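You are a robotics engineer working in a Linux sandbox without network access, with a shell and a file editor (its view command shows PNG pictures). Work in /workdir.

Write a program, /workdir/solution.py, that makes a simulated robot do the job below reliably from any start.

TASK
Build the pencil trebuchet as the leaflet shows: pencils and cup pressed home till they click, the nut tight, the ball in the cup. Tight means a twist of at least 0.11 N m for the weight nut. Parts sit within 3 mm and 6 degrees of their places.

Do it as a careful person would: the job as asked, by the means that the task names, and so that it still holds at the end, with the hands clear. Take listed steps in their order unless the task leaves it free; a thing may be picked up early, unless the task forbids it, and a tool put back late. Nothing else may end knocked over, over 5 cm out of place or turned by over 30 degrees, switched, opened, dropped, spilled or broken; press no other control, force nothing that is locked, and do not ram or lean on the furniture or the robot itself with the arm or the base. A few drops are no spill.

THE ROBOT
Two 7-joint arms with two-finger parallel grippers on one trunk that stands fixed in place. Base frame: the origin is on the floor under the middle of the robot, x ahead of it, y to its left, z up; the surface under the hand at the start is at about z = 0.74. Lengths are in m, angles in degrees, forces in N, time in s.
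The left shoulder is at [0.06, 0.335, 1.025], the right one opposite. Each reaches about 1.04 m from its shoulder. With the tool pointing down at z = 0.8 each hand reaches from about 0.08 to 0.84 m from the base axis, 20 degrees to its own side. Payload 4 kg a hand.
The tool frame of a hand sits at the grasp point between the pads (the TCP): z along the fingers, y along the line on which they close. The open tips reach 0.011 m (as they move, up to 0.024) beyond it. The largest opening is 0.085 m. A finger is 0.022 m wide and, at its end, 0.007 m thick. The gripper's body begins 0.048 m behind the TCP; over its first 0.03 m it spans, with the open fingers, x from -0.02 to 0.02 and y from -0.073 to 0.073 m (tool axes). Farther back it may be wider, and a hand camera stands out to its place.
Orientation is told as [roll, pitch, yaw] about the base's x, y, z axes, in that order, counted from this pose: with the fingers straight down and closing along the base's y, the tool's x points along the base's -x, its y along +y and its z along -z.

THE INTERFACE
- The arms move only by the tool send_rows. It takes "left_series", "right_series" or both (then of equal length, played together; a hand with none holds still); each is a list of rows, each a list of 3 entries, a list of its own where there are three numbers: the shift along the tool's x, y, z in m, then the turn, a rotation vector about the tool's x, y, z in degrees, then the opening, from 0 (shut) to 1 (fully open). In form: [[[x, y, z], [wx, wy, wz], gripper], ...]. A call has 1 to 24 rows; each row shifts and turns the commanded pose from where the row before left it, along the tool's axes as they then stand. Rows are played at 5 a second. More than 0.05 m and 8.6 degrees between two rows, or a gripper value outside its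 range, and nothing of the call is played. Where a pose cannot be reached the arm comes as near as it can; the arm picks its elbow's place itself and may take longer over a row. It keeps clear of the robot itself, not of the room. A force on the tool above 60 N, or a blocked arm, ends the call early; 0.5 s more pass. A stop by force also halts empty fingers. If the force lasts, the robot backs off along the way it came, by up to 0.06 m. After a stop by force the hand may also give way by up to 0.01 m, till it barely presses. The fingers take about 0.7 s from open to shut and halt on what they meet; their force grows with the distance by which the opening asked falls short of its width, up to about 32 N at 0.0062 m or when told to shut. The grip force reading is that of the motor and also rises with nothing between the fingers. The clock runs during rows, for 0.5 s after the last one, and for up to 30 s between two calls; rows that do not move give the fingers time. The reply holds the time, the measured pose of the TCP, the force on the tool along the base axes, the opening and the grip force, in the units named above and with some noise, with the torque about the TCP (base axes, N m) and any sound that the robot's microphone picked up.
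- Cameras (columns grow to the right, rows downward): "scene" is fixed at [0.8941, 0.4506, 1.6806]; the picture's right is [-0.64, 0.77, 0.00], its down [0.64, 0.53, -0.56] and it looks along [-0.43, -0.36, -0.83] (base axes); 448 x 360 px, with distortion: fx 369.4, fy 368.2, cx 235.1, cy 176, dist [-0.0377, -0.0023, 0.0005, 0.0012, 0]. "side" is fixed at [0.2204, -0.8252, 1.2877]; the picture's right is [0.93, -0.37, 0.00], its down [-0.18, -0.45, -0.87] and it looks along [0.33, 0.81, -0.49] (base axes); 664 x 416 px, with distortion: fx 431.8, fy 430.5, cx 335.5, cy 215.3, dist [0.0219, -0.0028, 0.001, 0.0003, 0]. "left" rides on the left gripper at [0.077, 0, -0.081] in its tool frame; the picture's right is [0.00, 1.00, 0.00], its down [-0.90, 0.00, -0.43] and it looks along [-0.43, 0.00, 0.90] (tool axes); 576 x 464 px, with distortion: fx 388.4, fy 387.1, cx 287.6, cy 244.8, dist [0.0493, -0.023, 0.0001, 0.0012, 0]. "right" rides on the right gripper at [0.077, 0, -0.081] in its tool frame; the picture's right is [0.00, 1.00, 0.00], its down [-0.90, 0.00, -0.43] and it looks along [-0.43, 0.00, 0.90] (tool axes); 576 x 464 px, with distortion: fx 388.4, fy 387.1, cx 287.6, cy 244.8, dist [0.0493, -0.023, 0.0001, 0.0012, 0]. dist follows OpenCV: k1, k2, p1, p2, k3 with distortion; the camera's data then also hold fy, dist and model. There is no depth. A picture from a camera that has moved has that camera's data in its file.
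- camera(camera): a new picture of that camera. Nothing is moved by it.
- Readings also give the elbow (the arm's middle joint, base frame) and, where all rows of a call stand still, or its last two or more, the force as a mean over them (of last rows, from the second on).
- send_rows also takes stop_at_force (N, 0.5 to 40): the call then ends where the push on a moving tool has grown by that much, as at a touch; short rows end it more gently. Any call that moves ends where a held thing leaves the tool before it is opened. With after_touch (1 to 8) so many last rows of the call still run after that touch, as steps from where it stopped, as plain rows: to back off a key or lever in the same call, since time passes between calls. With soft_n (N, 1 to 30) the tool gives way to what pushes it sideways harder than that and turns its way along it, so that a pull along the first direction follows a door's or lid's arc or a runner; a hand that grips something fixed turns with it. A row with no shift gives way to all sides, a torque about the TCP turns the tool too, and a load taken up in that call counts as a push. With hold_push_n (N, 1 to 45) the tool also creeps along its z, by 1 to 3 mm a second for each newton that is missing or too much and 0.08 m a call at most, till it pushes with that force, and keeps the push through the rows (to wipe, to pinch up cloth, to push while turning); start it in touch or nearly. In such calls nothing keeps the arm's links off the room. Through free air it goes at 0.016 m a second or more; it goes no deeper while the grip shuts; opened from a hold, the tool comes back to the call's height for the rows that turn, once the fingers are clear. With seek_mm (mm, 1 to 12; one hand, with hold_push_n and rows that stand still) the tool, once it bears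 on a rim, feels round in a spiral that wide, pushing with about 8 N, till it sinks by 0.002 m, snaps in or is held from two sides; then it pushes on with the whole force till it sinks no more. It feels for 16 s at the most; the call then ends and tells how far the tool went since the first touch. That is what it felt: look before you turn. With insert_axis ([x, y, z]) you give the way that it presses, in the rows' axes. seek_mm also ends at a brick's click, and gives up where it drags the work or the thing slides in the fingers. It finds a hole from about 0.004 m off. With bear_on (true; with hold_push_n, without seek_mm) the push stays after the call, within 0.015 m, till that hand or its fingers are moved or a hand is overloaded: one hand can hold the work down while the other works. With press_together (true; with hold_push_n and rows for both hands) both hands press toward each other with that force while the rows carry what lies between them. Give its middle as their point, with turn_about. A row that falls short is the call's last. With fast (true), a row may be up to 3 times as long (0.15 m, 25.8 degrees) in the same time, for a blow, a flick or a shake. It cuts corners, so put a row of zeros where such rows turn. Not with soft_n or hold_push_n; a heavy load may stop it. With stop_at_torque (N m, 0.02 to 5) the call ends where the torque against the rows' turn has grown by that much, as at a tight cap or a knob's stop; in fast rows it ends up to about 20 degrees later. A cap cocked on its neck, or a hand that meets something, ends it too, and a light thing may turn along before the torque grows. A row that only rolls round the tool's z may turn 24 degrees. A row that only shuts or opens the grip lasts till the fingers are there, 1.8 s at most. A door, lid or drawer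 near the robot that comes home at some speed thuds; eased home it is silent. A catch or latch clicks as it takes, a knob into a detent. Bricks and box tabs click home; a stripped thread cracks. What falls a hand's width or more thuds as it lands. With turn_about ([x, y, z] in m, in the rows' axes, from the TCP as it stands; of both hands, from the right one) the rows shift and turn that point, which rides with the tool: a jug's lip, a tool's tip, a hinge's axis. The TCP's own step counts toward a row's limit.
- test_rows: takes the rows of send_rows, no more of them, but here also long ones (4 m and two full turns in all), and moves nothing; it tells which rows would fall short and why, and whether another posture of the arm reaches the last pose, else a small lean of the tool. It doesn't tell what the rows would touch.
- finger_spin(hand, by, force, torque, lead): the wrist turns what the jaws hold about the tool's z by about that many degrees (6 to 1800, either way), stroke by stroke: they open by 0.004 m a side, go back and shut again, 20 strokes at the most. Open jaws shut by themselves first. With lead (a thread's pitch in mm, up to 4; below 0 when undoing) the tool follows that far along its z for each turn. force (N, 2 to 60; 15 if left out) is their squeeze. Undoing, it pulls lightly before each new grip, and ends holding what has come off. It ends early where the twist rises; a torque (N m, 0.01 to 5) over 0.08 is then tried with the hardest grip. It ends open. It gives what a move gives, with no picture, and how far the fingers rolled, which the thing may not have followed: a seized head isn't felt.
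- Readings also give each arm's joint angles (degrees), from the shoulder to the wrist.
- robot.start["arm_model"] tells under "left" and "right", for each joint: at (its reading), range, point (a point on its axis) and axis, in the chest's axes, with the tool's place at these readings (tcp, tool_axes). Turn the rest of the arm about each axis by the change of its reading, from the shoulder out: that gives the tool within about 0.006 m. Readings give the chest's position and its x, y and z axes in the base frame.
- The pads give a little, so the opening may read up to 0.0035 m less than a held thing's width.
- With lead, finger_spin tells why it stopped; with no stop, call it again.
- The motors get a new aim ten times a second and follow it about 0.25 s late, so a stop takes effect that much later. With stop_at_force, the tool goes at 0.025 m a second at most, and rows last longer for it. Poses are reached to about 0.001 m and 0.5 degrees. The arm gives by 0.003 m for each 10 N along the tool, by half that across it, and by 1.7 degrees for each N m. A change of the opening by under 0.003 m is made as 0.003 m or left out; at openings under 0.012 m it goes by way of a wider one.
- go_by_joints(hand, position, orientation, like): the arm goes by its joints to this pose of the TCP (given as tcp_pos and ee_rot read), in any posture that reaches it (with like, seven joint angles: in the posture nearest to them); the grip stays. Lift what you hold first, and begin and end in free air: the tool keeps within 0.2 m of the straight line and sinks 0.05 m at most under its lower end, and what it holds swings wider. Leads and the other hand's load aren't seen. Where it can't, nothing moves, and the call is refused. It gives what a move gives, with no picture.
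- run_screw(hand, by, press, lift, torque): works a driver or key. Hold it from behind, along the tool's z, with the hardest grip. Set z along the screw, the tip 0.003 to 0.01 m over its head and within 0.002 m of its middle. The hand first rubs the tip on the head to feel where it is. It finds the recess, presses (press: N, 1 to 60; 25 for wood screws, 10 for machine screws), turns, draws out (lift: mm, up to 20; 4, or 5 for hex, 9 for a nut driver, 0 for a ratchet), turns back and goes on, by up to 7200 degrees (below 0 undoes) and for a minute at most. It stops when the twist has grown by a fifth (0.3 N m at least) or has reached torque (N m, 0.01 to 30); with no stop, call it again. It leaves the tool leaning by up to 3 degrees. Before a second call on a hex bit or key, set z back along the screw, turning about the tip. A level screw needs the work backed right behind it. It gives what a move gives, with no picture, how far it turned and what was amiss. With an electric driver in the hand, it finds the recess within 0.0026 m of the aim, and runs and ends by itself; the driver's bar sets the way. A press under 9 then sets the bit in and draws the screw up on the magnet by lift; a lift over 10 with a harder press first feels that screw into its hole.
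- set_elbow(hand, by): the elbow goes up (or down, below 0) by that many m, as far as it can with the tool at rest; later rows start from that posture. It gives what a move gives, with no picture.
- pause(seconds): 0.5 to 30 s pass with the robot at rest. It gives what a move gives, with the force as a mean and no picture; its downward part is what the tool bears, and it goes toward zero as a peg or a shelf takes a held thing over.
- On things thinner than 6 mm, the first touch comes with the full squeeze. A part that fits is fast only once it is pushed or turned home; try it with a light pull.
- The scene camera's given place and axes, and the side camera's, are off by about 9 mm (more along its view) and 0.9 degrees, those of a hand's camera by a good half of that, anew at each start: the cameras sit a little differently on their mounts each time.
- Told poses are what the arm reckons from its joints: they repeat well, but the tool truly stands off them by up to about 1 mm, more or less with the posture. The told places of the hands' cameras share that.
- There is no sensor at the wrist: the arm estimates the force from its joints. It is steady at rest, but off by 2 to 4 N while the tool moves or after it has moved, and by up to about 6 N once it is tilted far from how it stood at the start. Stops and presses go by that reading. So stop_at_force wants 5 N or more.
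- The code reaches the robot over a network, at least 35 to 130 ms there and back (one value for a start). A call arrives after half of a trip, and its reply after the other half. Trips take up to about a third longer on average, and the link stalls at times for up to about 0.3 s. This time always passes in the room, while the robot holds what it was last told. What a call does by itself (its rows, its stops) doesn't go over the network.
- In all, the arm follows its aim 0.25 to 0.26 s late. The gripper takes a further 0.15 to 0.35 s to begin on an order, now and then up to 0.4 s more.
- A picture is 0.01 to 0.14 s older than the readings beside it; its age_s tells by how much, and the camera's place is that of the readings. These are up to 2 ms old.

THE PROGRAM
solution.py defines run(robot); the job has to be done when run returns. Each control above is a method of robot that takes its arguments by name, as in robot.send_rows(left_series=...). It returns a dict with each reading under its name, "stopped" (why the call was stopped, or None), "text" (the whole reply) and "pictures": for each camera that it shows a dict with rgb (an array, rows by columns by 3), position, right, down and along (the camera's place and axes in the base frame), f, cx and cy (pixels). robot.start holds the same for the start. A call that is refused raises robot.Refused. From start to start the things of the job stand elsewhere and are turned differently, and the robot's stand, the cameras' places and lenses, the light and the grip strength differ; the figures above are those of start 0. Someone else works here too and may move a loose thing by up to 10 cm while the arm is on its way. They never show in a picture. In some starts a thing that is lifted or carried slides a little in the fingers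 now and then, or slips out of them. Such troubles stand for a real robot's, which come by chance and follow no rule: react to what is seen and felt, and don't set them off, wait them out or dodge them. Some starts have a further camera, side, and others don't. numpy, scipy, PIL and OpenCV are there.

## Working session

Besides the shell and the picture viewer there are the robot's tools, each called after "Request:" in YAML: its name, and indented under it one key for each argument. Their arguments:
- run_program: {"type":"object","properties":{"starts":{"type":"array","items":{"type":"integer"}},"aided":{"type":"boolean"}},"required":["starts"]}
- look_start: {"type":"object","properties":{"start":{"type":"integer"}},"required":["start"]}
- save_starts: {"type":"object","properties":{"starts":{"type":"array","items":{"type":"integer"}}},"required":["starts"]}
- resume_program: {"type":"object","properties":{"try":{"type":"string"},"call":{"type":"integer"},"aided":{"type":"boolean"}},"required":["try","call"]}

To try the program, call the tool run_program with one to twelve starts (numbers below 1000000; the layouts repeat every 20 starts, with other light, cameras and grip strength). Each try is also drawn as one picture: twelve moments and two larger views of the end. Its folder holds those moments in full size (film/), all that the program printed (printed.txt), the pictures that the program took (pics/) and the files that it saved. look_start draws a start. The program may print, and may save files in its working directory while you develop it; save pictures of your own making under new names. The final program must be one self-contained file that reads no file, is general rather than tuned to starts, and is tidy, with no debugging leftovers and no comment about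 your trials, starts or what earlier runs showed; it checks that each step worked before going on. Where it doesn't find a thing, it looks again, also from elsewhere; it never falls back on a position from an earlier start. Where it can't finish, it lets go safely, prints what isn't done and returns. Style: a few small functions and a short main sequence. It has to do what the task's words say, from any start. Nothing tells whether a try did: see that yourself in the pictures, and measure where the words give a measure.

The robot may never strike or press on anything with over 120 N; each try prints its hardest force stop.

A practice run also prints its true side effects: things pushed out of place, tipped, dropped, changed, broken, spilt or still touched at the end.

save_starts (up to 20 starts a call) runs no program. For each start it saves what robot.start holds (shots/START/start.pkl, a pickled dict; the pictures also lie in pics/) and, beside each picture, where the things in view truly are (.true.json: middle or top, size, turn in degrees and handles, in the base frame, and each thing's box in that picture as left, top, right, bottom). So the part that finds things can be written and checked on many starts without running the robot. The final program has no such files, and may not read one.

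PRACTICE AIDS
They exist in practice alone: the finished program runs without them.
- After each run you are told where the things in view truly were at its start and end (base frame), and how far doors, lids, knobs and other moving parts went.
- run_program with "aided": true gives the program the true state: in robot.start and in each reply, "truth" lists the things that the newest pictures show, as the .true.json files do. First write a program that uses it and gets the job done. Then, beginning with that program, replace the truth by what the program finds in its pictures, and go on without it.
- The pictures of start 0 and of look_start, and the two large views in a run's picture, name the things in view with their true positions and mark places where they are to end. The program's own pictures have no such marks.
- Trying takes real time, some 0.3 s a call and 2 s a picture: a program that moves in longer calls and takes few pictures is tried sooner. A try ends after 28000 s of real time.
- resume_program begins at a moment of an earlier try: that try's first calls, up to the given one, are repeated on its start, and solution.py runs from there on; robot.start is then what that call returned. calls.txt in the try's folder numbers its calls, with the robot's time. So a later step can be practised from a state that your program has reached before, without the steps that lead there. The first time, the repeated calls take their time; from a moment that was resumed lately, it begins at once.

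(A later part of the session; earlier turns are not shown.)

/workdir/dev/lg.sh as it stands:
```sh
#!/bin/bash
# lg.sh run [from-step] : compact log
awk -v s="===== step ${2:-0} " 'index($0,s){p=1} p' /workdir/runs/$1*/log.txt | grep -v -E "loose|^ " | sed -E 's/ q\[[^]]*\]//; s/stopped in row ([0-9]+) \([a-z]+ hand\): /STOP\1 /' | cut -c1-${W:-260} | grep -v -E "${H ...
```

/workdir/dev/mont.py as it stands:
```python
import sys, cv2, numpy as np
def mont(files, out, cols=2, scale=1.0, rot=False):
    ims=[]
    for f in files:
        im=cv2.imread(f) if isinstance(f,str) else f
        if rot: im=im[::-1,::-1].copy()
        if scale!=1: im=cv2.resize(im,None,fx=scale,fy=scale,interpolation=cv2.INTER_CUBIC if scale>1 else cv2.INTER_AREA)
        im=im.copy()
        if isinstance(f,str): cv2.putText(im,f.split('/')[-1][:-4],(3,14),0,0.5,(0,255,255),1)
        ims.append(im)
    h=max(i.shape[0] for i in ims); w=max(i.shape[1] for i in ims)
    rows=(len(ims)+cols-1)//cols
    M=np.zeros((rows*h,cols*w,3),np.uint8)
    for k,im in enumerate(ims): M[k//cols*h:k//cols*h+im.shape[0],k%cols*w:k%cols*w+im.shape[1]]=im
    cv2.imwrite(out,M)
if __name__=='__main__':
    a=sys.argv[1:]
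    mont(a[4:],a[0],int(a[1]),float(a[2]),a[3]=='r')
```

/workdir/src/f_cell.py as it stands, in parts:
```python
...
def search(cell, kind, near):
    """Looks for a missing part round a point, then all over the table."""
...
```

View /tmp/m.png

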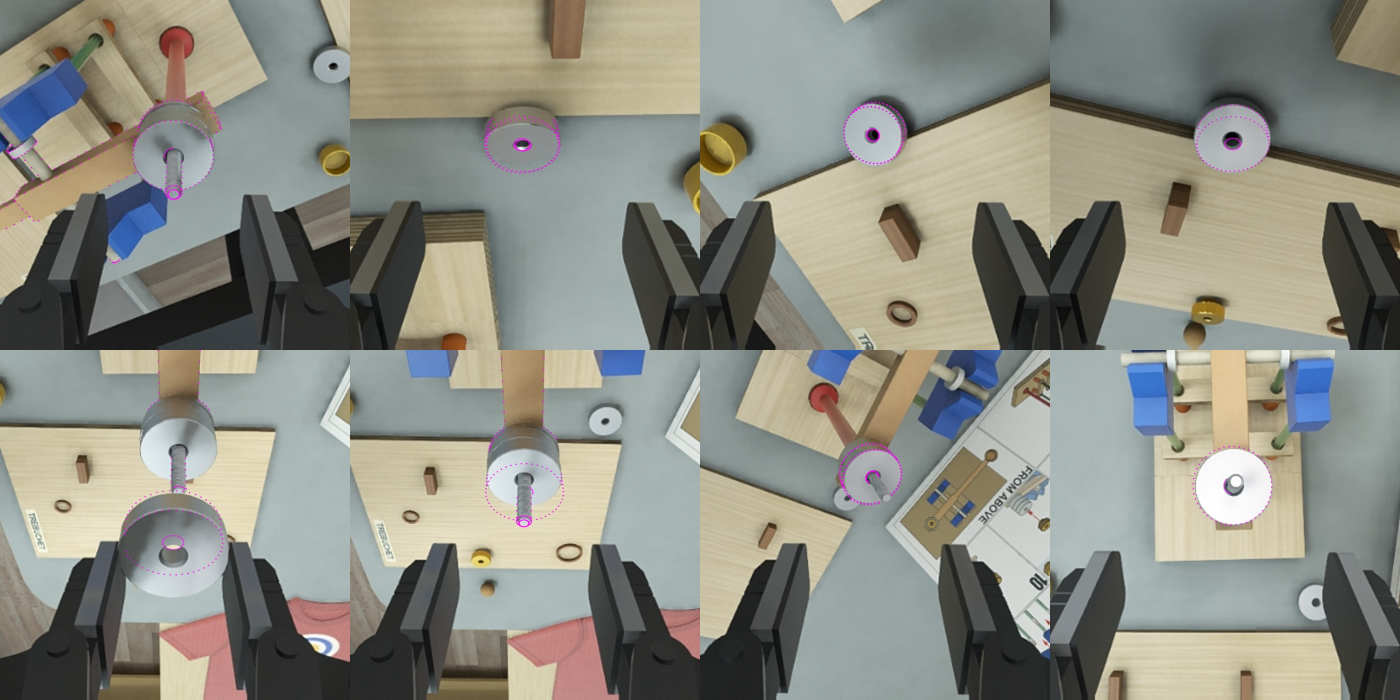

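```bash
cd /workdir/dev; grep loose ../runs/032_start50/log.txt | grep -o "nut.*"; HIDE=xxx W=150 ./lg.sh 032_start50 17 | sed -E 's/ F\[[^]]*\]//' | grep -E "locate|follow|TROUBLE|force=8" | head -26; python3 - <<'E'
import cv2,glob
from mont import mont
f=sorted(glob.glob('../runs/032_start50/o*.jpg')); f=[x for x in f if 676<=int(x[-10:-6])<=1000]; print([x[-10:-6] for x in f])
mont([cv2.imread(x)[228:928,226:926] for x in f[:12]],'/tmp/m.png',4,0.5)
E
```

```text
nut [465.2 -267.6 749.5] t26; cup [682.5 189.8 747.2] t5; ball [736.9 -242.9 750.7] t1; weight [683.4 -118.4 753.2] t2; weight [794.5 -257.5 744.5] t2; weight [509.4 -144.4 753.8] t1;
[678] locate 0678_r nut 1 merit 0.38 at [465.1 -266.5 749.7] d [-0.1 1.1 0.1] rot [-0.1 -0.1 -0.3]
[678] TROUBLE the nut is not where it was
[682] follow 0682_r nut 1 merit 0.29 at [465.4 -266.7 749.4] d [0.2 0.9 -0.1] rot [0. 0.1 0.1]
[682] locate 0682_r nut 1 merit 0.37 at [466.7 -266.5 749.4] d [1.3 0.2 0. ] rot [-0.1 0.3 0.1]
[702] locate 0702_r nut 1 merit 0.46 at [464.9 -270.4 749.3] d [0.2 1.5 -0.1] rot [-1.3 0.1 0.2]
[702] locate 0702_r nut 1 merit 0.42 at [464.8 -268.4 746.9] d [-0.3 2.5 0. ] rot [-0. -0. 0.1]
[707] send r9 force=8 [464.9 -269.7 770.9] r[-0.2 -15. 90.6] w33.6 g0.0 | 
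[714] follow 0714_r nut 1 merit 0.27 at [566.3 50.1 1015.7] d [0.4 -0. 0.2] rot [0.5 -0. -0. ]
[714] TROUBLE the nut sits badly in the fingers
[720] follow 0720_r nut 1 merit 0.26 at [565.9 50. 1015.3] d [0.1 0. 0.1] rot [0. 0. 0.]
[720] TROUBLE the nut sits badly in the fingers
[735] locate 0735_r nut 1 merit 0.41 at [465. -268. 747.2] d [0.2 0.4 0.3] rot [1.5 0.6 0.2]
[735] locate 0735_r nut 1 merit 0.37 at [465. -267.8 746.9] d [0.1 -0. 0. ] rot [0. 0. 0.1]
[735] TROUBLE the nut is not where it was
[740] follow 0740_r nut 1 merit 0.27 at [463.9 -268.9 747. ] d [-1. -0.5 0.2] rot [0. -0. 0.]
[740] locate 0740_r nut 1 merit 0.25 at [466.4 -269.5 747. ] d [2.5 -0.6 -0.1] rot [0.4 -0.4 0.1]
[740] locate 0740_r nut 1 merit 0.25 at [466.4 -268.7 746.8] d [-0. 0.7 -0. ] rot [0. -0. 0.]
[865] TROUBLE a nut is not to be found
[870] follow 0870_r nut 1 merit 0.28 at [464. -269.3 747. ] d [-0.8 -0.9 0.2] rot [0. -0. 0.]
[870] locate 0870_r nut 1 merit 0.28 at [464. -269.1 747. ] d [-0. 0.1 -0. ] rot [-0.1 -0. 0. ]
[870] locate 0870_r nut 1 merit 0.28 at [463.9 -269.2 746.8] d [-0.1 -0. -0. ] rot [-0. -0. 0.]
[878] locate 0878_r nut 1 merit 0.56 at [465.1 -269. 748.9] d [0.1 -1.5 0. ] rot [2.5 -1.1 -0.7]
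[878] TROUBLE the nut needs another grasp
[882] locate 0882_r nut 1 merit 0.33 at [465.2 -263.6 749.7] d [0.2 5.3 0.8] rot [0.9 -0. 0.4]
[882] TROUBLE the nut is not where it was
[887] follow 0887_r nut 1 merit 0.29 at [464.4 -268.2 749. ] d [-0.7 0.8 0.1] rot [0. 0. 0.]
['0678', '0682', '0702', '0714', '0720', '0735', '0740', '0870', '0878', '0882', '0887', '0952', '0962', '0985']
```

View /tmp/m.png

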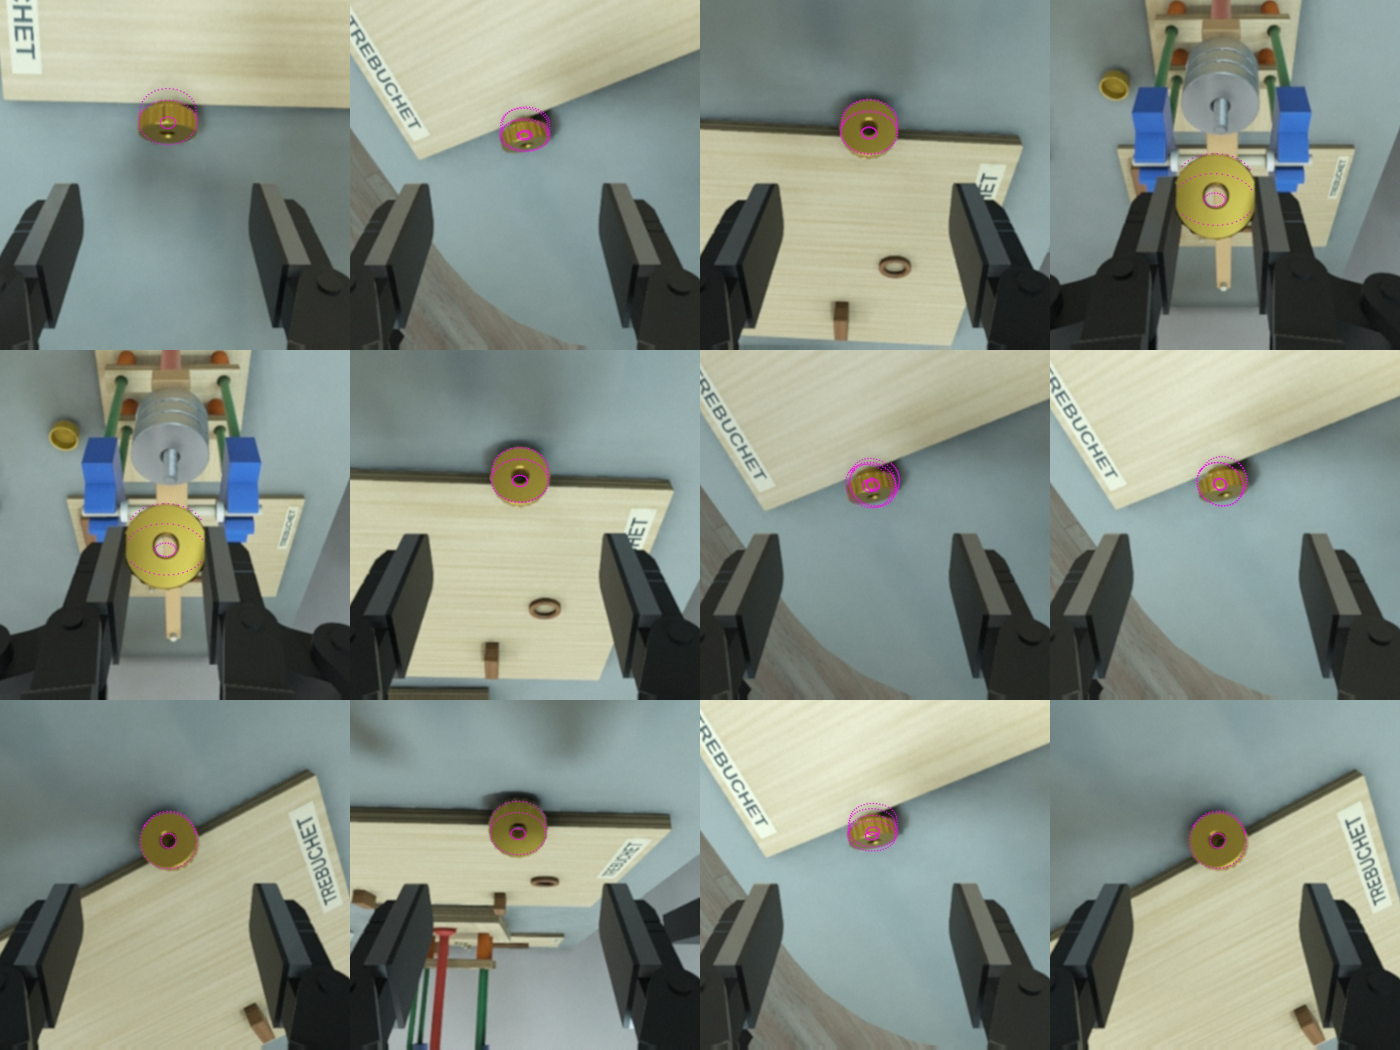

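```bash
cd /workdir/dev; cat > t6.py <<'E'
import re,glob,sys,collections,numpy as np
D=collections.defaultdict(list)
for f in sorted(sum((glob.glob(f'/workdir/runs/{a}*/log.txt') for a in sys.argv[1:]),[])):
    L=[l for l in open(f) if re.search('locate|follow|TROUBLE|=====|force=8',l)]; bad=False
    for i,l in enumerate(L):
        if '=====' in l: bad=False
        if 'TROUBLE' in l and 'slipped' not in l: bad=True
        m=re.search(r'(follow|locate) \S+ (\w+) (\d+) merit (\S+)',l)
        if not m or bad: continue
        nx=L[i+1] if i+1<len(L) else ''
        k='hold' if m[1]=='follow' else 'sight' if 'force=8' in nx else 'confirm' if '=====' in nx else 'align' if 'follow' in L[i-1] else None
        if k: D[k,m[2]].append(float(m[4]))
for k in sorted(D): print(*k,len(D[k]),np.sort(D[k])[:4],np.median(D[k]).round(2))
E
python3 t6.py 027_start44 031_start4 031_start61 031_start62 032; HIDE=xxx W=200 ./lg.sh 032_start48 10 | grep -B5 -A3 "held up" | sed -E 's/ F\[[^]]*\]//'| head -12; HIDE=xxx W=200 ./lg.sh 032_start48 13 | grep -B28 "did not go" | grep -E "follow|locate|force=" | head -12
```

```text
align arm 51 [0.35 0.37 0.45 0.48] 0.73
align base 58 [0.79 0.8  0.8  0.81] 0.87
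align pencil 98 [0.38 0.38 0.39 0.39] 0.74
align weight 2 [0.12 0.86] 0.49
confirm arm 9 [0.65 0.71 0.73 0.74] 0.75
confirm ball 4 [0.58 0.61 0.65 0.84] 0.63
confirm block 20 [0.69 0.72 0.74 0.74] 0.82
confirm brace 22 [0.51 0.55 0.56 0.56] 0.6
confirm cup 5 [0.64 0.76 0.86 0.87] 0.86
confirm grip 46 [0.64 0.66 0.66 0.67] 0.73
confirm nut 7 [0.63 0.66 0.66 0.67] 0.67
confirm pencil 48 [0.73 0.74 0.74 0.74] 0.79
confirm prop 10 [0.49 0.5  0.5  0.51] 0.55
confirm weight 23 [0.48 0.62 0.63 0.64] 0.72
hold arm 10 [0.65 0.68 0.68 0.69] 0.7
hold ball 7 [0.69 0.69 0.76 0.78] 0.78
hold block 20 [0.76 0.77 0.8  0.8 ] 0.83
hold brace 22 [0.7  0.74 0.74 0.75] 0.79
hold cup 14 [0.68 0.69 0.71 0.74] 0.77
hold grip 46 [0.46 0.48 0.48 0.49] 0.57
hold nut 7 [0.55 0.59 0.63 0.63] 0.63
hold pencil 48 [0.7  0.71 0.71 0.73] 0.76
hold prop 10 [0.39 0.48 0.49 0.5 ] 0.52
hold weight 25 [0.08 0.57 0.57 0.59] 0.7
sight arm 19 [0.6  0.61 0.61 0.62] 0.64
sight ball 8 [0.81 0.81 0.82 0.82] 0.82
sight block 22 [0.7  0.75 0.75 0.77] 0.82
sight brace 23 [0.7  0.76 0.79 0.8 ] 0.82
sight cup 12 [0.42 0.6  0.67 0.77] 0.85
sight grip 49 [0.42 0.62 0.66 0.68] 0.84
sight nut 7 [0.59 0.66 0.71 0.75] 0.75
sight pencil 48 [0.71 0.72 0.73 0.74] 0.77
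sight prop 11 [0.59 0.6  0.62 0.62] 0.63
sight weight 33 [0.59 0.63 0.64 0.64] 0.72
[439] send l4 [777.9 220. 796.2] r[0. 14.8 92.9] w78.0 g0.0 | 
[440] send l9 force=8 [778.4 211.3 762.2] r[0. 14.8 92.9] w78.0 g0.0 | 
[441] send l1 [778.4 211.5 762.4] r[0. 14.8 92.9] w70.0 g42.0 | 
[442] send l1 [778.4 211.5 762.4] r[0. 14.8 92.9] w70.0 g42.3 | 
[443] send l12 [776.5 210.7 909.7] r[-0.3 14.9 92.9] w70.0 g42.3 | left hand out of reach, approached as far as the arm can: row 6 (row 6: joint 4 at its end (1 is at the shoulder); s
[443] TROUBLE the left arm was held up
[444] send l1 [776.5 210.7 909.5] r[-0.3 14.9 92.9] w70.0 g42.0 | 
[445] send l4 force=15 [774.5 210.7 920.8] r[-0.6 14.9 92.9] w70.0 g41.8 | 
[446] go_b hand=left ition=[0.47, 0.4, np.float64(1.0927810708327184)] ation=[0, 0, 180] like=[25, 17, 25, 85, -8, 80, 0] [469.8 399.7 1093. ] r[0. 0.1 179.9] w70.0 g42.0 | 
[498] send r9 force=8 [551.2 -242.6 784.6] r[0. -0.4 -180. ] F[-0.2 -0.4 0.7] w25.9 g0.2 | 
[505] follow 0505_r arm 1 merit 0.74 at [510.6 13.2 990.5] d [0. -0.2 0.7] rot [0.2 -0. 0. ]
[505] locate 0505_r pencil 6 merit 0.43 at [515.2 -20.8 862.7] d [0.2 1. -0.2] rot [-0. -0. 0.1]
[510] send r5 force=6 [516.1 -42.4 956.8] r[-0.2 0.2 93.5] F[-1.1 -0.4 3.1] w17.8 g29.7 | 
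[511] send r8 force=6 [516.5 -42. 956.3] r[-0.2 -0.1 93.5] F[-0.9 -1.3 -0.1] w17.8 g29.6 | STOP7 ; 
[514] send r5 force=6 [516.7 -43.5 956. ] r[-0.3 -0.3 93.5] F[-1.3 0. 4.1] w17.8 g29.6 | 
[515] send r7 force=6 [516.5 -43.6 956.1] r[-0.2 -0.1 93.5] F[-0.6 -0.5 1.6] w17.8 g29.7 | STOP6 ; 
[518] send r5 force=6 [515.7 -41.3 956.1] r[-0.2 -0.1 93.5] F[-1.8 -2.4 1.3] w17.8 g29.4 | STOP5 ; 
[521] send r6 force=6 [515.6 -42.4 961.2] r[0. -0.5 93.5] F[-1.3 -0.1 1.3] w18.5 g30.8 | STOP6 ; 
[524] send r5 force=6 [518.3 -42.3 956.1] r[-0.4 0.1 93.5] F[-1.3 0.6 3.3] w17.8 g30.1 | 
[525] send r7 force=6 [518.2 -42.1 955.6] r[-0.2 -0.1 93.5] F[-0.5 0.6 0.4] w17.8 g29.5 | STOP5 ; 
```

```bash
cd /workdir; wc -l src/*.py; cat src/a_geom.py src/b_parts.py
```

```text
  167 src/a_geom.py
   72 src/b_parts.py
  185 src/c_vision.py
  119 src/d_find.py
  229 src/e_hand.py
  160 src/f_cell.py
  195 src/g_carry.py
  266 src/h_job.py
 1393 total
"""Builds the pencil trebuchet with two arms and their hand cameras.

Every part is a small solid model. Its pose comes from fitting the model's edges to pictures, and the
same models make the height map on which grasps and paths are planned. Lengths are in mm, angles in degrees.
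"""
from collections import namedtuple
from contextlib import suppress
from functools import lru_cache, partial
from itertools import product

import cv2
import numpy as np
from scipy.optimize import least_squares
from scipy.spatial.transform import Rotation

X, Y, Z = np.eye(3)
SAME = np.eye(4)
TABLE = 740.0


class Trouble(Exception):
    """A step did not go as planned."""


# ---------------------------------------------------------------- poses

def unit(v):
    return v / (np.linalg.norm(v, axis=-1, keepdims=True) + 1e-12)


def shift(p):
    T = np.tile(SAME, np.shape(p)[:-1] + (1, 1))
    T[..., :3, 3] = p
    return T


def at(x=0.0, y=0.0, z=0.0):
    return shift([x, y, z])


def turn(axis, angle=1.0):
    v = np.multiply.outer(np.asarray(angle, float), axis)
    T = shift(0 * v)
    T[..., :3, :3] = Rotation.from_rotvec(v.reshape(-1, 3), degrees=True).as_matrix().reshape(v.shape + (3,))
    return T


def nudge(v):
    T = shift(v[:3])
    T[:3, :3] = cv2.Rodrigues(np.radians(v[3:6]))[0]
    return T


def inv(T):
    return np.linalg.inv(T)


def apply(T, points):
    return points @ np.swapaxes(T[..., :3, :3], -1, -2) + (T[..., None, :3, 3] if T.ndim > 2 else T[:3, 3])


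def rotvec(T):
    return Rotation.from_matrix(T[..., :3, :3]).as_rotvec(degrees=True)


def angle(a, b):
    return np.degrees(np.arccos(np.clip(np.sum(a * b, -1), -1, 1)))


def apart(A, B):
    return np.linalg.norm(A[..., :3, 3] - B[..., :3, 3], axis=-1)


def combine(*families):
    """Every product of one pose from each family."""
    poses = SAME[None]
    for family in families:
        poses = (poses[:, None] @ np.reshape(family, (-1, 4, 4))).reshape(-1, 4, 4)
    return poses


# ---------------------------------------------------------------- solid models

class Solid:
    """A convex body: an anticlockwise outline, scaled at a row of heights."""

    def __init__(self, outline, profile, T=SAME):
        outline = np.array(outline, float)
        V = np.array([apply(T, np.c_[outline * k, np.full(len(outline), z)]) for k, z in profile])
        W = np.roll(V, -1, 1)
        side = unit(np.cross(W[:-1] - V[:-1], V[1:] - V[:-1]))
        cap = np.broadcast_to(T[:3, 2], side[:1].shape)
        N = np.concatenate([-cap, side, cap])
        planes = np.dstack([N, -np.sum(N * np.concatenate([V[:1], V]), 2)])
        self.planes = np.vstack([planes[0, :1], *planes[1:-1], planes[-1, :1]])
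        self.corners = V.reshape(-1, 3)
        a, b = np.vstack([*V, *V[:-1]]), np.vstack([*W, *V[1:]])
        n1, n2 = np.vstack([*N[:-1], *np.roll(side, 1, 1)]), np.vstack([*N[1:], *side])
        count = np.ceil(np.linalg.norm(b - a, axis=1) ** 0.75 / 1.6).astype(int)
        i = np.repeat(np.arange(len(a)), count)
        t = np.concatenate([(np.arange(c) + 0.5) / c for c in count])[:, None]
        self.edges = np.stack([a[i] + t * (b - a)[i], unit(b - a)[i], n1[i], n2[i]], 1)

    def depth(self, points):
        return points @ self.planes[:, :3].T + self.planes[:, 3]


def circle(n=24):
    a = np.arange(n) * 2 * np.pi / n
    return np.c_[np.cos(a), np.sin(a)]


def lathe(*profile, T=SAME):
    return Solid(circle() * 1.006, profile, T)


def rod(r, z0, z1, T=SAME):
    return lathe((r, z0), (r, z1), T=T)


def prism(outline, z0, z1, T=SAME):
    return Solid(outline, [(1, z0), (1, z1)], T)


def box(x0, x1, y0, y1, z0, z1, T=SAME):
    return prism([(x0, y0), (x1, y0), (x1, y1), (x0, y1)], z0, z1, T)


def rim(r, T):
    """The edge of a hole in a face that looks along z."""
    c = np.c_[circle(), np.zeros(24)]
    up = np.tile(T[:3, 2], (24, 1))
    return np.stack([apply(T, c * r), np.cross(up, c @ T[:3, :3].T), up, 0 * up], 1)


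class Shape:
    """Solids and hole rims. Each edge sample holds its place, its direction and the normals of its two faces."""

    def __init__(self, solids, rims=()):
        self.solids = solids
        bare = []
        for solid in solids:
            edges = solid.edges
            for other in solids:
                if other is not solid:
                    edges = edges[other.depth(edges[:, 0]).max(1) > 0.01]
            bare.append(edges)
        self.edges = np.concatenate(bare + list(rims))
        self.points = self.edges[:, 0]
        self.middle = (self.points.min(0) + self.points.max(0)) / 2
        self.radius = np.linalg.norm(self.points - self.middle, axis=1).max()

    def hides(self, points, eye, grow=-0.15):
        hidden = np.zeros(len(points), bool)
        for solid in self.solids:
            a, b = solid.depth(points) - grow, solid.depth(eye) - grow
            t = a / (a - b + 1e-12)
            hidden |= ~((a > 0) & (b > 0)).any(1) & (np.where(a > 0, t, 0).max(1) < np.where(b > 0, t, 1).min(1))
        return hidden

    def contour(self, eye):
        """The edge samples that show from the eye."""
        P, _, n1, n2 = self.edges.transpose(1, 0, 2)
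        f1, f2 = np.sum(n1 * (eye - P), 1) > 0, np.sum(n2 * (eye - P), 1) > 0
        edges = self.edges[(f1 != f2) | (f1 & (np.sum(n1 * n2, 1) < 0.88))]
        sunk = ~edges[:, 3].any(1)
        return edges[~self.hides(edges[:, 0] + 3 * unit(eye - edges[:, 0]) * sunk[:, None], eye)]


# ---------------------------------------------------------------- the things of the job

HOLES = np.array([[24.0 * i, 42 * j, 0] for i in (-1, 1) for j in (-1, 1)])
SOCKET, STUD, PEG = at(70), at(70), at(-149)
ACROSS = turn(X, 90)
RACK = [at(115, y) for y in (-78, -26, 26, 78)]
PEAK = [(4, 25.4), (19.6, 25.4), (11, 38.5), (7.5, 38.5), (4, 31.6)]

FLIP, HALF, ROUND = turn(X, [0, 180]), turn(Z, [0, 180]), turn(Z, np.arange(0, 360, 15))

SHAPES = {
    'base': Shape([box(-125, 125, -70, 70, -20.3, 0)], [rim(4.2, shift(h - Z)) for h in HOLES] + [rim(14.6, SOCKET)]),
    'left tray': Shape([box(-150, 150, -110, 110, -9, 0), box(100, 130, -100, 100, 0, 26)]
                       + [rod(3.4, 0, 11.4, at(-65) @ slot) for slot in RACK]
                       + [box(-84.5, 6, y - 4, y + 4, 0, 8.4) for y in (5, 55)]),
    'right tray': Shape([box(-150, 150, -110, 110, -9, 0), box(55, 65, 43, 75, 0, 11), box(-65, -55, 43, 75, 0, 15),
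                         rod(10.5, 0, 4, at(-95, -5)), rod(17.3, 0, 4.3, at(110, -70))]),
    'leaflet': Shape([box(0, 297, -210, 210, -2, 0, at(z=5) @ turn(Y, -60))]),
    'pencil': Shape([rod(3.55, 0, 156.3), rod(3.7, 156.3, 167.2), rod(3.3, 167.2, 174.2)]),
    'grip': Shape([rod(7.9, -17, 17)], [rim(4.5, side @ at(z=17)) for side in FLIP]),
    'brace': Shape([box(-55, 55, -10, 10, -5.5, 5.5)], [rim(4.4, side @ at(x, 0, 4.4)) for side in FLIP for x in (-42, 42)]),
    'block': Shape([box(-35, 35, -9, 9, 0, 25.4)] + [prism(PEAK, -9, 9, side @ ACROSS) for side in HALF],
                   [rim(5.7, at(x) @ FLIP[1]) for x in (-24, 24)]),
    'prop': Shape([lathe((13.8, 0), (13.8, 10), (7.6, 14.2)), rod(5.6, 14.2, 157), lathe((6.1, 157), (8.8, 163), (8.8, 171))]),
    'arm': Shape([box(-20, 89.8, -8.8, 8.8, -5.8, 5.8), box(-158, -20, -5.8, 5.8, -2.6, 2.6), rod(3.3, -55, 55, ACROSS),
                  rod(6.9, 26.9, 31.1, ACROSS), rod(6.9, -31.1, -26.9, ACROSS),
                  rod(17, 5.8, 9.3, STUD), lathe((3, 9.3), (3, 52.7), (2, 53.9), T=STUD), rod(2.8, 2.6, 7.7, PEG)]),
    'weight': Shape([rod(16.7, -4.5, 4.5)], [rim(3.6, side @ at(z=3.4)) for side in FLIP]),
    'nut': Shape([rod(6.8, 0, 5), rod(12.9, 5, 13.7)], [rim(3.4, at(z=13.2)), rim(3.4, FLIP[1])]),
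    'cup': Shape([rod(7, 0, 6.8), rod(14.9, 6.8, 20.1)], [rim(13.4, at(z=20.1))]),
    'ball': Shape([lathe(*[(11 * np.cos(a), 11 * np.sin(a)) for a in np.radians(np.arange(-80, 81, 20))])]),
}

# Ranges of hue and of saturation (%), once the picture is balanced on the base's wood.
COLOURS = {'pencil': (70, 165, 25, 100), 'grip': (18, 35, 58, 100), 'brace': (38, 56, 14, 36), 'block': (200, 235, 35, 100),
           'prop': (-10, 20, 35, 100), 'arm': (33, 43, 26, 45), 'weight': (-60, 300, 0, 18), 'nut': (43, 64, 32, 100),
           'cup': (43, 62, 40, 100), 'ball': (34, 45, 39, 60)}


def lying(axis, tilts, step, span=360):
    return combine(turn(Z, np.arange(0, span, step)), turn(axis, tilts))


# The ways in which a loose part may rest.
RESTS = {'pencil': lying(X, [90], 4), 'prop': np.r_[[SAME], lying(X, [88], 4)], 'arm': lying(X, [0], 4),
         'grip': np.r_[[SAME], lying(X, [60, 90], 15)], 'brace': lying(X, [0, 90], 6, 180),
         'block': lying(X, [-90, -45, 0, 45, 90], 8, 180), 'weight': np.r_[[SAME], lying(X, [25], 45)],
         'nut': np.r_[FLIP, lying(X, [25, 90], 30)], 'cup': np.r_[FLIP, lying(X, [25, 90], 30)], 'ball': SAME[None]}


COUNTS = {'pencil': 4, 'prop': 1, 'arm': 1, 'brace': 2, 'grip': 4, 'block': 2, 'nut': 1, 'cup': 1, 'weight': 3, 'ball': 1}

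# The turns that leave a part the same.
SYMMETRY = {'pencil': ROUND, 'grip': combine(ROUND, FLIP), 'brace': combine(HALF, FLIP), 'block': HALF, 'prop': ROUND,
            'arm': SAME[None], 'weight': combine(ROUND, FLIP), 'nut': ROUND, 'cup': ROUND, 'ball': ROUND}

# Where the pads may meet a part (they close along y), its width there, and how far the tips may reach past that point.
HOLDS = {'pencil': [(at(z=158), 7.2, [16, 2.5, 0.5])], 'grip': [(at(z=12), 15.8, [9, 5, 2]), (SAME, 15.8, [10, 6])], 'brace': [(SAME, 20, [6, 3])],
         'block': [(at(z=14), 18, [9, 4, 0]), (at(z=13) @ turn(Z, 90), 70, [9, 5, 2])], 'prop': [(at(z=167), 17.6, [16, 7, 4])],
         'arm': [(at(x) @ side, 17.6, [6, 3]) for x in (22, 36) for side in HALF], 'weight': [(SAME, 33.4, [3.3, 1.5, 0, -1.5])],
         'nut': [(at(z=9.5), 26, [5, 2.5, 0.5])], 'cup': [(at(z=13.5), 29.8, [6, 2])], 'ball': [(SAME, 22, [4])]}


class Thing:
    def __init__(self, kind, pose, shape=None):
        self.kind, self.pose, self.origin, self.shape = kind, pose, pose, shape or SHAPES[kind]

    @property
    def middle(self):
        return apply(self.pose, self.shape.middle)
```

```bash
cd /workdir; cat src/c_vision.py src/d_find.py
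```

```text
# ---------------------------------------------------------------- seeing

LENS = turn(Y, -25.4) @ turn(Z, 90)
MOUNT = at(77, 0, -81) @ LENS


def unseen(covers, points, eye):
    """Which of the points are hidden from the eye by these things."""
    return np.any([thing.shape.hides(apply(inv(thing.pose), points), apply(inv(thing.pose), eye), 0.6) for thing in covers], 0)


class View:
    """One picture of a hand camera, with its lens distortion taken out."""

    def __init__(self, picture, hand):
        self.f, self.centre = np.array([picture['f'], picture['fy']]), np.array([picture['cx'], picture['cy']])
        K = np.array([[self.f[0], 0, self.centre[0]], [0, self.f[1], self.centre[1]], [0, 0, 1]])
        self.size = np.array(picture['rgb'].shape[1::-1])
        maps = cv2.initUndistortRectifyMap(K, np.array(picture['dist'], float), None, K, tuple(self.size), cv2.CV_32F)
        self.rgb = cv2.remap(np.array(picture['rgb'], np.uint8), *maps, cv2.INTER_CUBIC, borderMode=cv2.BORDER_REPLICATE)
        self.hand, self.tool = hand, hand.pose
        self.fingers, self.covers = Thing('hand', hand.pose, fingers(hand.width)), []

    @property
    def pose(self):
        return self.tool @ self.hand.mount

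    def pixels(self, seen):
        return seen[..., :2] / np.maximum(seen[..., 2:], 1.0) * self.f + self.centre

    def project(self, points):
        return self.pixels(apply(inv(self.pose), points))

    def on_level(self, uv, z):
        T = self.pose
        rays = np.c_[(uv - self.centre) / self.f, np.ones(len(uv))] @ T[:3, :3].T
        return T[:3, 3] + rays * ((z - T[2, 3]) / rays[:, 2])[:, None]

    def shows(self, points):
        """Which of these points lie in the picture, with no finger or other cover before them."""
        uv = self.project(points)
        shown = ((uv > 9) & (uv < self.size - 10)).all(1)
        shown[shown] = ~unseen([self.fingers] + self.covers, points[shown], self.pose[:3, 3])
        return shown

    def outline(self, shape, T):
        """The edge points that a shape would show, their pixels and their normals in the picture."""
        edges = shape.contour((inv(T) @ self.pose)[:3, 3])
        edges = edges[self.shows(apply(T, edges[:, 0]))]
        uv = self.project(apply(T, edges[:, 0]))
        along = unit(self.project(apply(T, edges[:, 0] + 0.1 * edges[:, 1])) - uv)
        return edges[:, 0], uv, along[:, ::-1] * [1, -1]

    def match(self, shape, T, reach):
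        """Looks across the outline for the picture's edges: points, found pixels, normals and weights."""
        points, uv, normals = self.outline(shape, T)
        if not len(points):
            return points, uv, normals, np.zeros(0)
        steps = np.arange(-reach - 2, reach + 2.1, 0.5)
        along = normals[:, None, ::-1] * [1, -1]
        line, image = uv[:, None] + steps[:, None] * normals[:, None], self.rgb.astype(np.float32)
        colour = sum(cv2.remap(image, (line + k * along).astype(np.float32), None, cv2.INTER_CUBIC) for k in (-1, 0, 1))
        colour = cv2.GaussianBlur(colour / 3, (7, 1), 1.3)
        slope = np.linalg.norm(colour[:, 2:] - colour[:, :-2], axis=2)
        before, here, after, steps = slope[:, :-2], slope[:, 1:-1], slope[:, 2:], steps[2:-2]
        peak = (here >= before) & (here > after)
        best = np.arange(len(uv)), np.argmax(peak * np.sqrt(here) * np.exp(-0.5 * (steps / reach) ** 2), 1)
        a, b, c = before[best], here[best], after[best]
        offset = steps[best[1]] + 0.25 * np.clip((a - c) / (a - 2 * b + c - 1e-6), -1, 1)
        return points, uv + offset[:, None] * normals, normals, np.clip((b - 2) / 8, 0, 1) * peak[best]

    def coloured(self, kind):
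        hue, saturation, value = cv2.split(cv2.cvtColor((self.rgb * self.hand.balance).astype(np.float32), cv2.COLOR_RGB2HSV))
        h0, h1, s0, s1 = COLOURS[kind]
        return ((hue - h0) % 360 <= h1 - h0) & (saturation >= s0 / 100) & (saturation <= s1 / 100) & (value > 30)

    def colour_share(self, kind, T):
        """Which share of a part's inside has its colour in the picture."""
        points = apply(T, np.vstack([s.corners * k + s.corners.mean(0) * (1 - k)
                                     for s in SHAPES[kind].solids[:2] for k in (0.4, 0.75)]))
        u, v = self.project(points[self.shows(points)]).round().astype(int).T
        return self.coloured(kind)[v, u].sum() / (len(u) + 1)

    @lru_cache(6)
    def grain(self, blur):
        """The picture's edges as complex numbers of twice their direction, so that their sign drops out."""
        image = cv2.GaussianBlur(self.rgb.astype(np.float32), (0, 0), 0.6 + 0.3 * blur)
        g = cv2.Sobel(image, -1, 1, 0, scale=1 / 8) + 1j * cv2.Sobel(image, -1, 0, 1, scale=1 / 8)
        g = (g * g).sum(2)
        g = np.pad(g / (np.abs(g) + 25), 1)
        return cv2.GaussianBlur(g.real, (0, 0), 0.7 * blur) + 1j * cv2.GaussianBlur(g.imag, (0, 0), 0.7 * blur)

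    def scan(self, blur, shape, T, offsets, count=60):
        """How well the outline meets the picture's edges when the shape is shifted by each offset."""
        edges = shape.contour((inv(T) @ self.pose)[:3, 3])
        edges = edges[np.linspace(0, len(edges) - 1, count).astype(int)]
        M = inv(self.pose)
        seen = apply(M @ T, edges[:, 0])
        along = unit(self.pixels(apply(M @ T, edges[:, 0] + edges[:, 1])) - self.pixels(seen)) @ [1, -1j]
        uv = self.pixels(seen.astype(np.float32) + (offsets @ M[:3, :3].T).astype(np.float32)[:, None])
        u, v = np.clip(uv + 1.5, 0, self.size + 1).astype(int).transpose(2, 0, 1)
        return -(self.grain(blur)[v, u] @ along ** 2).real / count


def grid(half_x, half_y, step):
    x, y = np.meshgrid(np.arange(-half_x, half_x + 0.1, step), np.arange(-half_y, half_y + 0.1, step))
    return np.c_[x.ravel(), y.ravel(), np.zeros(x.size)]


def fit(model, spread, reaches=(6, 4, 3, 2, 2)):
    """Finds the values x, within about their spread, for which model(x), a list of (view, shape, pose),
    lies on the pictures' edges. Also tells which share of the outlines then meets an edge."""
    spread = np.array(spread, float)
    x, eye = np.zeros(len(spread)), np.eye(len(spread))
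    for reach in reaches:
        matches = [view.match(shape, T, reach) for view, shape, T in model(x * spread)]
        weights = np.concatenate([m[3] for m in matches])

        def misfit(values):
            return np.concatenate([np.sum((view.project(apply(T, points)) - uv) * normals, 1)
                                   for (view, _, T), (points, uv, normals, _) in zip(model(values * spread), matches)])

        r = misfit(x)
        J = np.stack([(misfit(x + 1e-4 * e) - r) / 1e-4 for e in eye], 1)
        step = 0 * x
        for _ in range(6):
            w = 0.25 * weights / (1 + ((r + J @ step) / (0.3 * reach)) ** 2)
            step = -np.linalg.solve(J.T * w @ J + eye, J.T * w @ r + x)
        x += step
    return x * spread, np.sum(weights * np.exp(-(r + J @ step) ** 2)) / (len(r) + 5)


def refine(views, shape, T, spread, reaches=(6, 4, 3, 2, 2)):
    """A better pose for a shape, with its spread given along and about the base axes, and the fit's merit."""
    def moved(x):
        return shift(T[:3, 3]) @ nudge(x) @ shift(-T[:3, 3]) @ T

    x, merit = fit(lambda x: [(view, shape, moved(x)) for view in views], spread, reaches)
    return moved(x), merit


def locate(view, things, spread, search=6, axes=SAME):
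    """The small move that puts these things onto the picture, and its merit. The spread holds along the given axes."""
    pivot = shift(np.mean([thing.middle for thing in things], 0) - axes[:3, 3]) @ axes
    offsets = grid(search, search, max(0.5, search / 16)) @ axes[:3, :3].T
    scores = sum(view.scan(1, thing.shape, thing.pose, offsets) for thing in things) / len(things)
    start = shift(offsets[np.argmax(scores - 0.05 * (np.linalg.norm(offsets, axis=1) / search) ** 2)]) @ pivot

    def move(x):
        return start @ nudge(x) @ inv(pivot)

    x, merit = fit(lambda x: [(view, thing.shape, move(x) @ thing.pose) for thing in things], spread, (4, 3, 2, 2))
    return move(x), merit


def follow(view, thing, drops, spread, axes=SAME):
    """Like locate, for a thing that may also have slid down by one of the drops."""
    found = []
    for drop in drops:
        move, merit = locate(view, [Thing(thing.kind, at(z=-drop) @ thing.pose)], spread, 1, axes)
        move = move @ at(z=-drop)
        off = apply(move, thing.middle) - thing.middle
        found.append((merit - 0.06 * np.linalg.norm(off[:2]) - 0.04 * (abs(off[2]) > 1.5), move, merit))
    return max(found, key=lambda f: f[0])[1:]


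def dark_spots(view):
    grey = cv2.GaussianBlur(view.rgb.astype(np.float32).sum(2), (0, 0), 0.8)
    around = cv2.morphologyEx(grey, cv2.MORPH_CLOSE, np.ones((31, 31), np.uint8))
    _, _, stats, centres = cv2.connectedComponentsWithStats((grey < 0.6 * around).astype(np.uint8))
    w, h, area = stats[:, 2:].T
    return centres[(area > 12) & (area < 700) & (area > 0.55 * w * h) & (w < 2 * h) & (h < 2 * w)]


def tip(width):
    """How far the finger tips reach beyond the TCP."""
    return np.sqrt(57.15 ** 2 - (width / 2 - 5.5) ** 2) - 32.55


def fingers(width):
    w, t = width / 2, tip(width)
    parts = [(-11, 11, w, w + 7.5, t - 38, t), (-11, 11, w + 7, w + 14, t - 60, t - 5), (-17, 17, w + 2, 75, -70, t - 38)]
    return Shape([box(*part, side) for part in parts for side in turn(Z, [0, 180])])


def find_base(view):
    """The base's pose from its four dark holes, or None."""
    spots = view.on_level(dark_spots(view), TABLE + 22)
    gaps = np.linalg.norm(spots[:, None] - spots, axis=2)
    best = (0.3, None)
    for a, b in zip(*np.nonzero(abs(gaps - 48) < 4)):
        T = shift(spots[a]) @ turn(Z, np.degrees(np.arctan2(*(spots[b] - spots[a])[1::-1]))) @ shift(-HOLES[0])
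        if np.linalg.norm(apply(T, HOLES)[:, None] - spots, axis=2).min(1).max() < 7:
            T, merit = refine([view], SHAPES['base'], T, [4, 4, 8, 0.7, 0.7, 3], (4, 3, 2))
            socket = refine([view], Shape([], [rim(14.6, SOCKET)]), T, [1, 1, 1, 0.1, 0.1, 0.1], (3, 2))[1]
            best = max(best, (min(merit, socket), T), key=lambda found: found[0])
    return best[1]


def calibrate(hand, views, base):
    """Sets the hand's camera mount from views of the base's holes, and returns the base's pose."""
    sightings, expected = [], sum(view.shows(apply(base, HOLES)).sum() for view in views)
    for view in views:
        spots = dark_spots(view)
        gaps = np.linalg.norm(apply(base, HOLES)[:, None] - view.on_level(spots, base[2, 3]), axis=2)
        if len(spots):
            sightings += [(view, HOLES[i] - Z, spots[gap.argmin()]) for i, gap in enumerate(gaps) if gap.min() < 22]

    def level(x):
        return flat(base) @ nudge(np.r_[x[6:9], 0, 0, x[9]])

    def misfit(x):
        hand.mount = MOUNT @ nudge(x[:6])
        return np.concatenate([x[:6] / [20, 20, 20, 1.5, 1.5, 1.5]] + [view.project(apply(level(x), hole)) - uv for view, hole, uv in sightings])

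    x = least_squares(misfit, np.zeros(10), loss='soft_l1', f_scale=0.5).x
    met = np.linalg.norm(misfit(x)[6:].reshape(-1, 2), axis=1) < 2
    if met.sum() < max(18, 0.8 * expected, len(met) - 3):
        hand.mount = MOUNT
        raise Trouble("the views of the base's holes do not agree")
    wood = apply(base, grid(100, 60, 10))
    pixels = [view.rgb[v, u] for view in views for u, v in view.project(wood[view.shows(wood)]).astype(int)]
    hand.balance = np.array([210, 200, 165]) / np.median(pixels, 0)
    return level(x)


def flat(T):
    """The pose, set level."""
    return shift(T[:3, 3]) @ turn(Z, np.degrees(np.arctan2(T[1, 0], T[0, 0])))


def find_fixture(views, shape, guess, half_x, half_y):
    """Searches round a guess for a tray or the leaflet."""
    middle = apply(guess, shape.middle * [1, 1, 0])
    views = sorted(views, key=lambda view: np.linalg.norm(view.project(middle) - view.centre))[:4]
    offsets, poses = grid(half_x, half_y, 5), guess @ turn(Z, np.arange(-30, 31, 2))
    scores = sum(np.array([view.scan(3, shape, T, offsets) for T in poses]) for view in views)
    i, j = np.unravel_index(scores.argmax(), scores.shape)
    return refine(views, shape, shift(offsets[j]) @ poses[i], [4, 4, 1, 0.1, 0.1, 2], (8, 5, 3, 2))


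class Heights:
    """The top of whatever stands on the table, on a 1 mm grid, widened by several margins."""
    CORNER, SIZE = np.array([100, -720]), (900, 1500)

    def __init__(self, things, wall):
        top = np.full(self.SIZE, TABLE, np.float32)
        top[:, int(wall - self.CORNER[1]):] = 2000
        for thing in things:
            for solid in thing.shape.solids:
                corners = apply(thing.pose, solid.corners)[:, :2] - self.CORNER
                (i0, j0), (i1, j1) = np.clip([corners.min(0), corners.max(0) + 2], 0, self.SIZE).astype(int)
                x, y = np.ogrid[i0:i1, j0:j1]
                a, b, c, d = (solid.planes @ inv(thing.pose)).T[:, :, None, None]
                z = -(a * (x + self.CORNER[0]) + b * (y + self.CORNER[1]) + d - 0.4) / np.where(abs(c) < 1e-6, 1e-6, c)
                high, low = np.where(c > -1e-6, z, 9e3).min(0), np.where(c > -1e-6, 0, z).max(0)
                top[i0:i1, j0:j1] = np.maximum(top[i0:i1, j0:j1], np.where(low <= high, high - 0.4, 0))
        self.maps = {0: top}

    def under(self, points, margin=0):
        if margin not in self.maps:
            diamond = cv2.dilate(self.maps[0], cv2.getStructuringElement(cv2.MORPH_CROSS, (3, 3)), iterations=margin // 2)
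            self.maps[margin] = cv2.dilate(diamond, None, iterations=margin - margin // 2)
        i, j = (np.clip(points[..., k] - self.CORNER[k] + 0.5, 0, self.SIZE[k] - 1).astype(int) for k in (0, 1))
        return self.maps[margin][i, j]

    def gap(self, points, margin):
        """The least height of the points over the map."""
        return (points[..., 2] - self.under(points, margin)).min(-1)


def clues(view, kind):
    """Pixels at which a part of this kind may be."""
    mask = view.coloured(kind).astype(np.uint8)
    if kind in ('weight', 'brace'):
        spots = dark_spots(view)
        u, v = spots.astype(int).T
        return spots[cv2.blur(255 * mask, (21, 21))[v, u] > 110]
    mask = cv2.morphologyEx(mask, cv2.MORPH_OPEN, np.ones((3, 3), np.uint8))
    _, _, stats, centres = cv2.connectedComponentsWithStats(mask)
    area = stats[1:, 4] * ((view.pose[2, 3] - TABLE) / view.f[0]) ** 2
    return centres[1:][(area > 100) & (area < 5000)]


def recognise(views, kind, spot, heights):
    """The best pose for a part that rests near the spot, and its merit."""
    shape = SHAPES[kind]
    offsets = grid(6 + shape.radius / 2.5, 6 + shape.radius / 2.5, 1.5 + shape.radius / 80)
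    found = []
    for rest in RESTS[kind]:
        T = rest @ shift(-shape.middle)
        T = at(*spot[:2], heights.under(spot) - apply(T, shape.points)[:, 2].min()) @ T
        scores = sum(view.scan(1.5, shape, T, offsets) for view in views)
        found.append((scores.max() + 0.04 * len(views) * (rest[2, 2] > 0.99), shift(offsets[scores.argmax()]) @ T))
    found.sort(key=lambda f: -f[0])
    fits = [refine(views, shape, T, [3, 3, 4, 7, 7, 5], (4, 3, 2, 2)) for _, T in found[:3]]
    T, merit = max(fits, key=lambda f: f[1])
    if kind in ('nut', 'cup'):
        middle = apply(T, shape.middle)
        pierced = any((np.linalg.norm(view.on_level(dark_spots(view), middle[2] + 6) - middle, axis=1) < 9).any() for view in views)
        merit *= 1.15 if pierced == (kind == 'nut') else 0.7
    return T, merit * min(1, 1.8 * max(view.colour_share(kind, T) for view in views))
```

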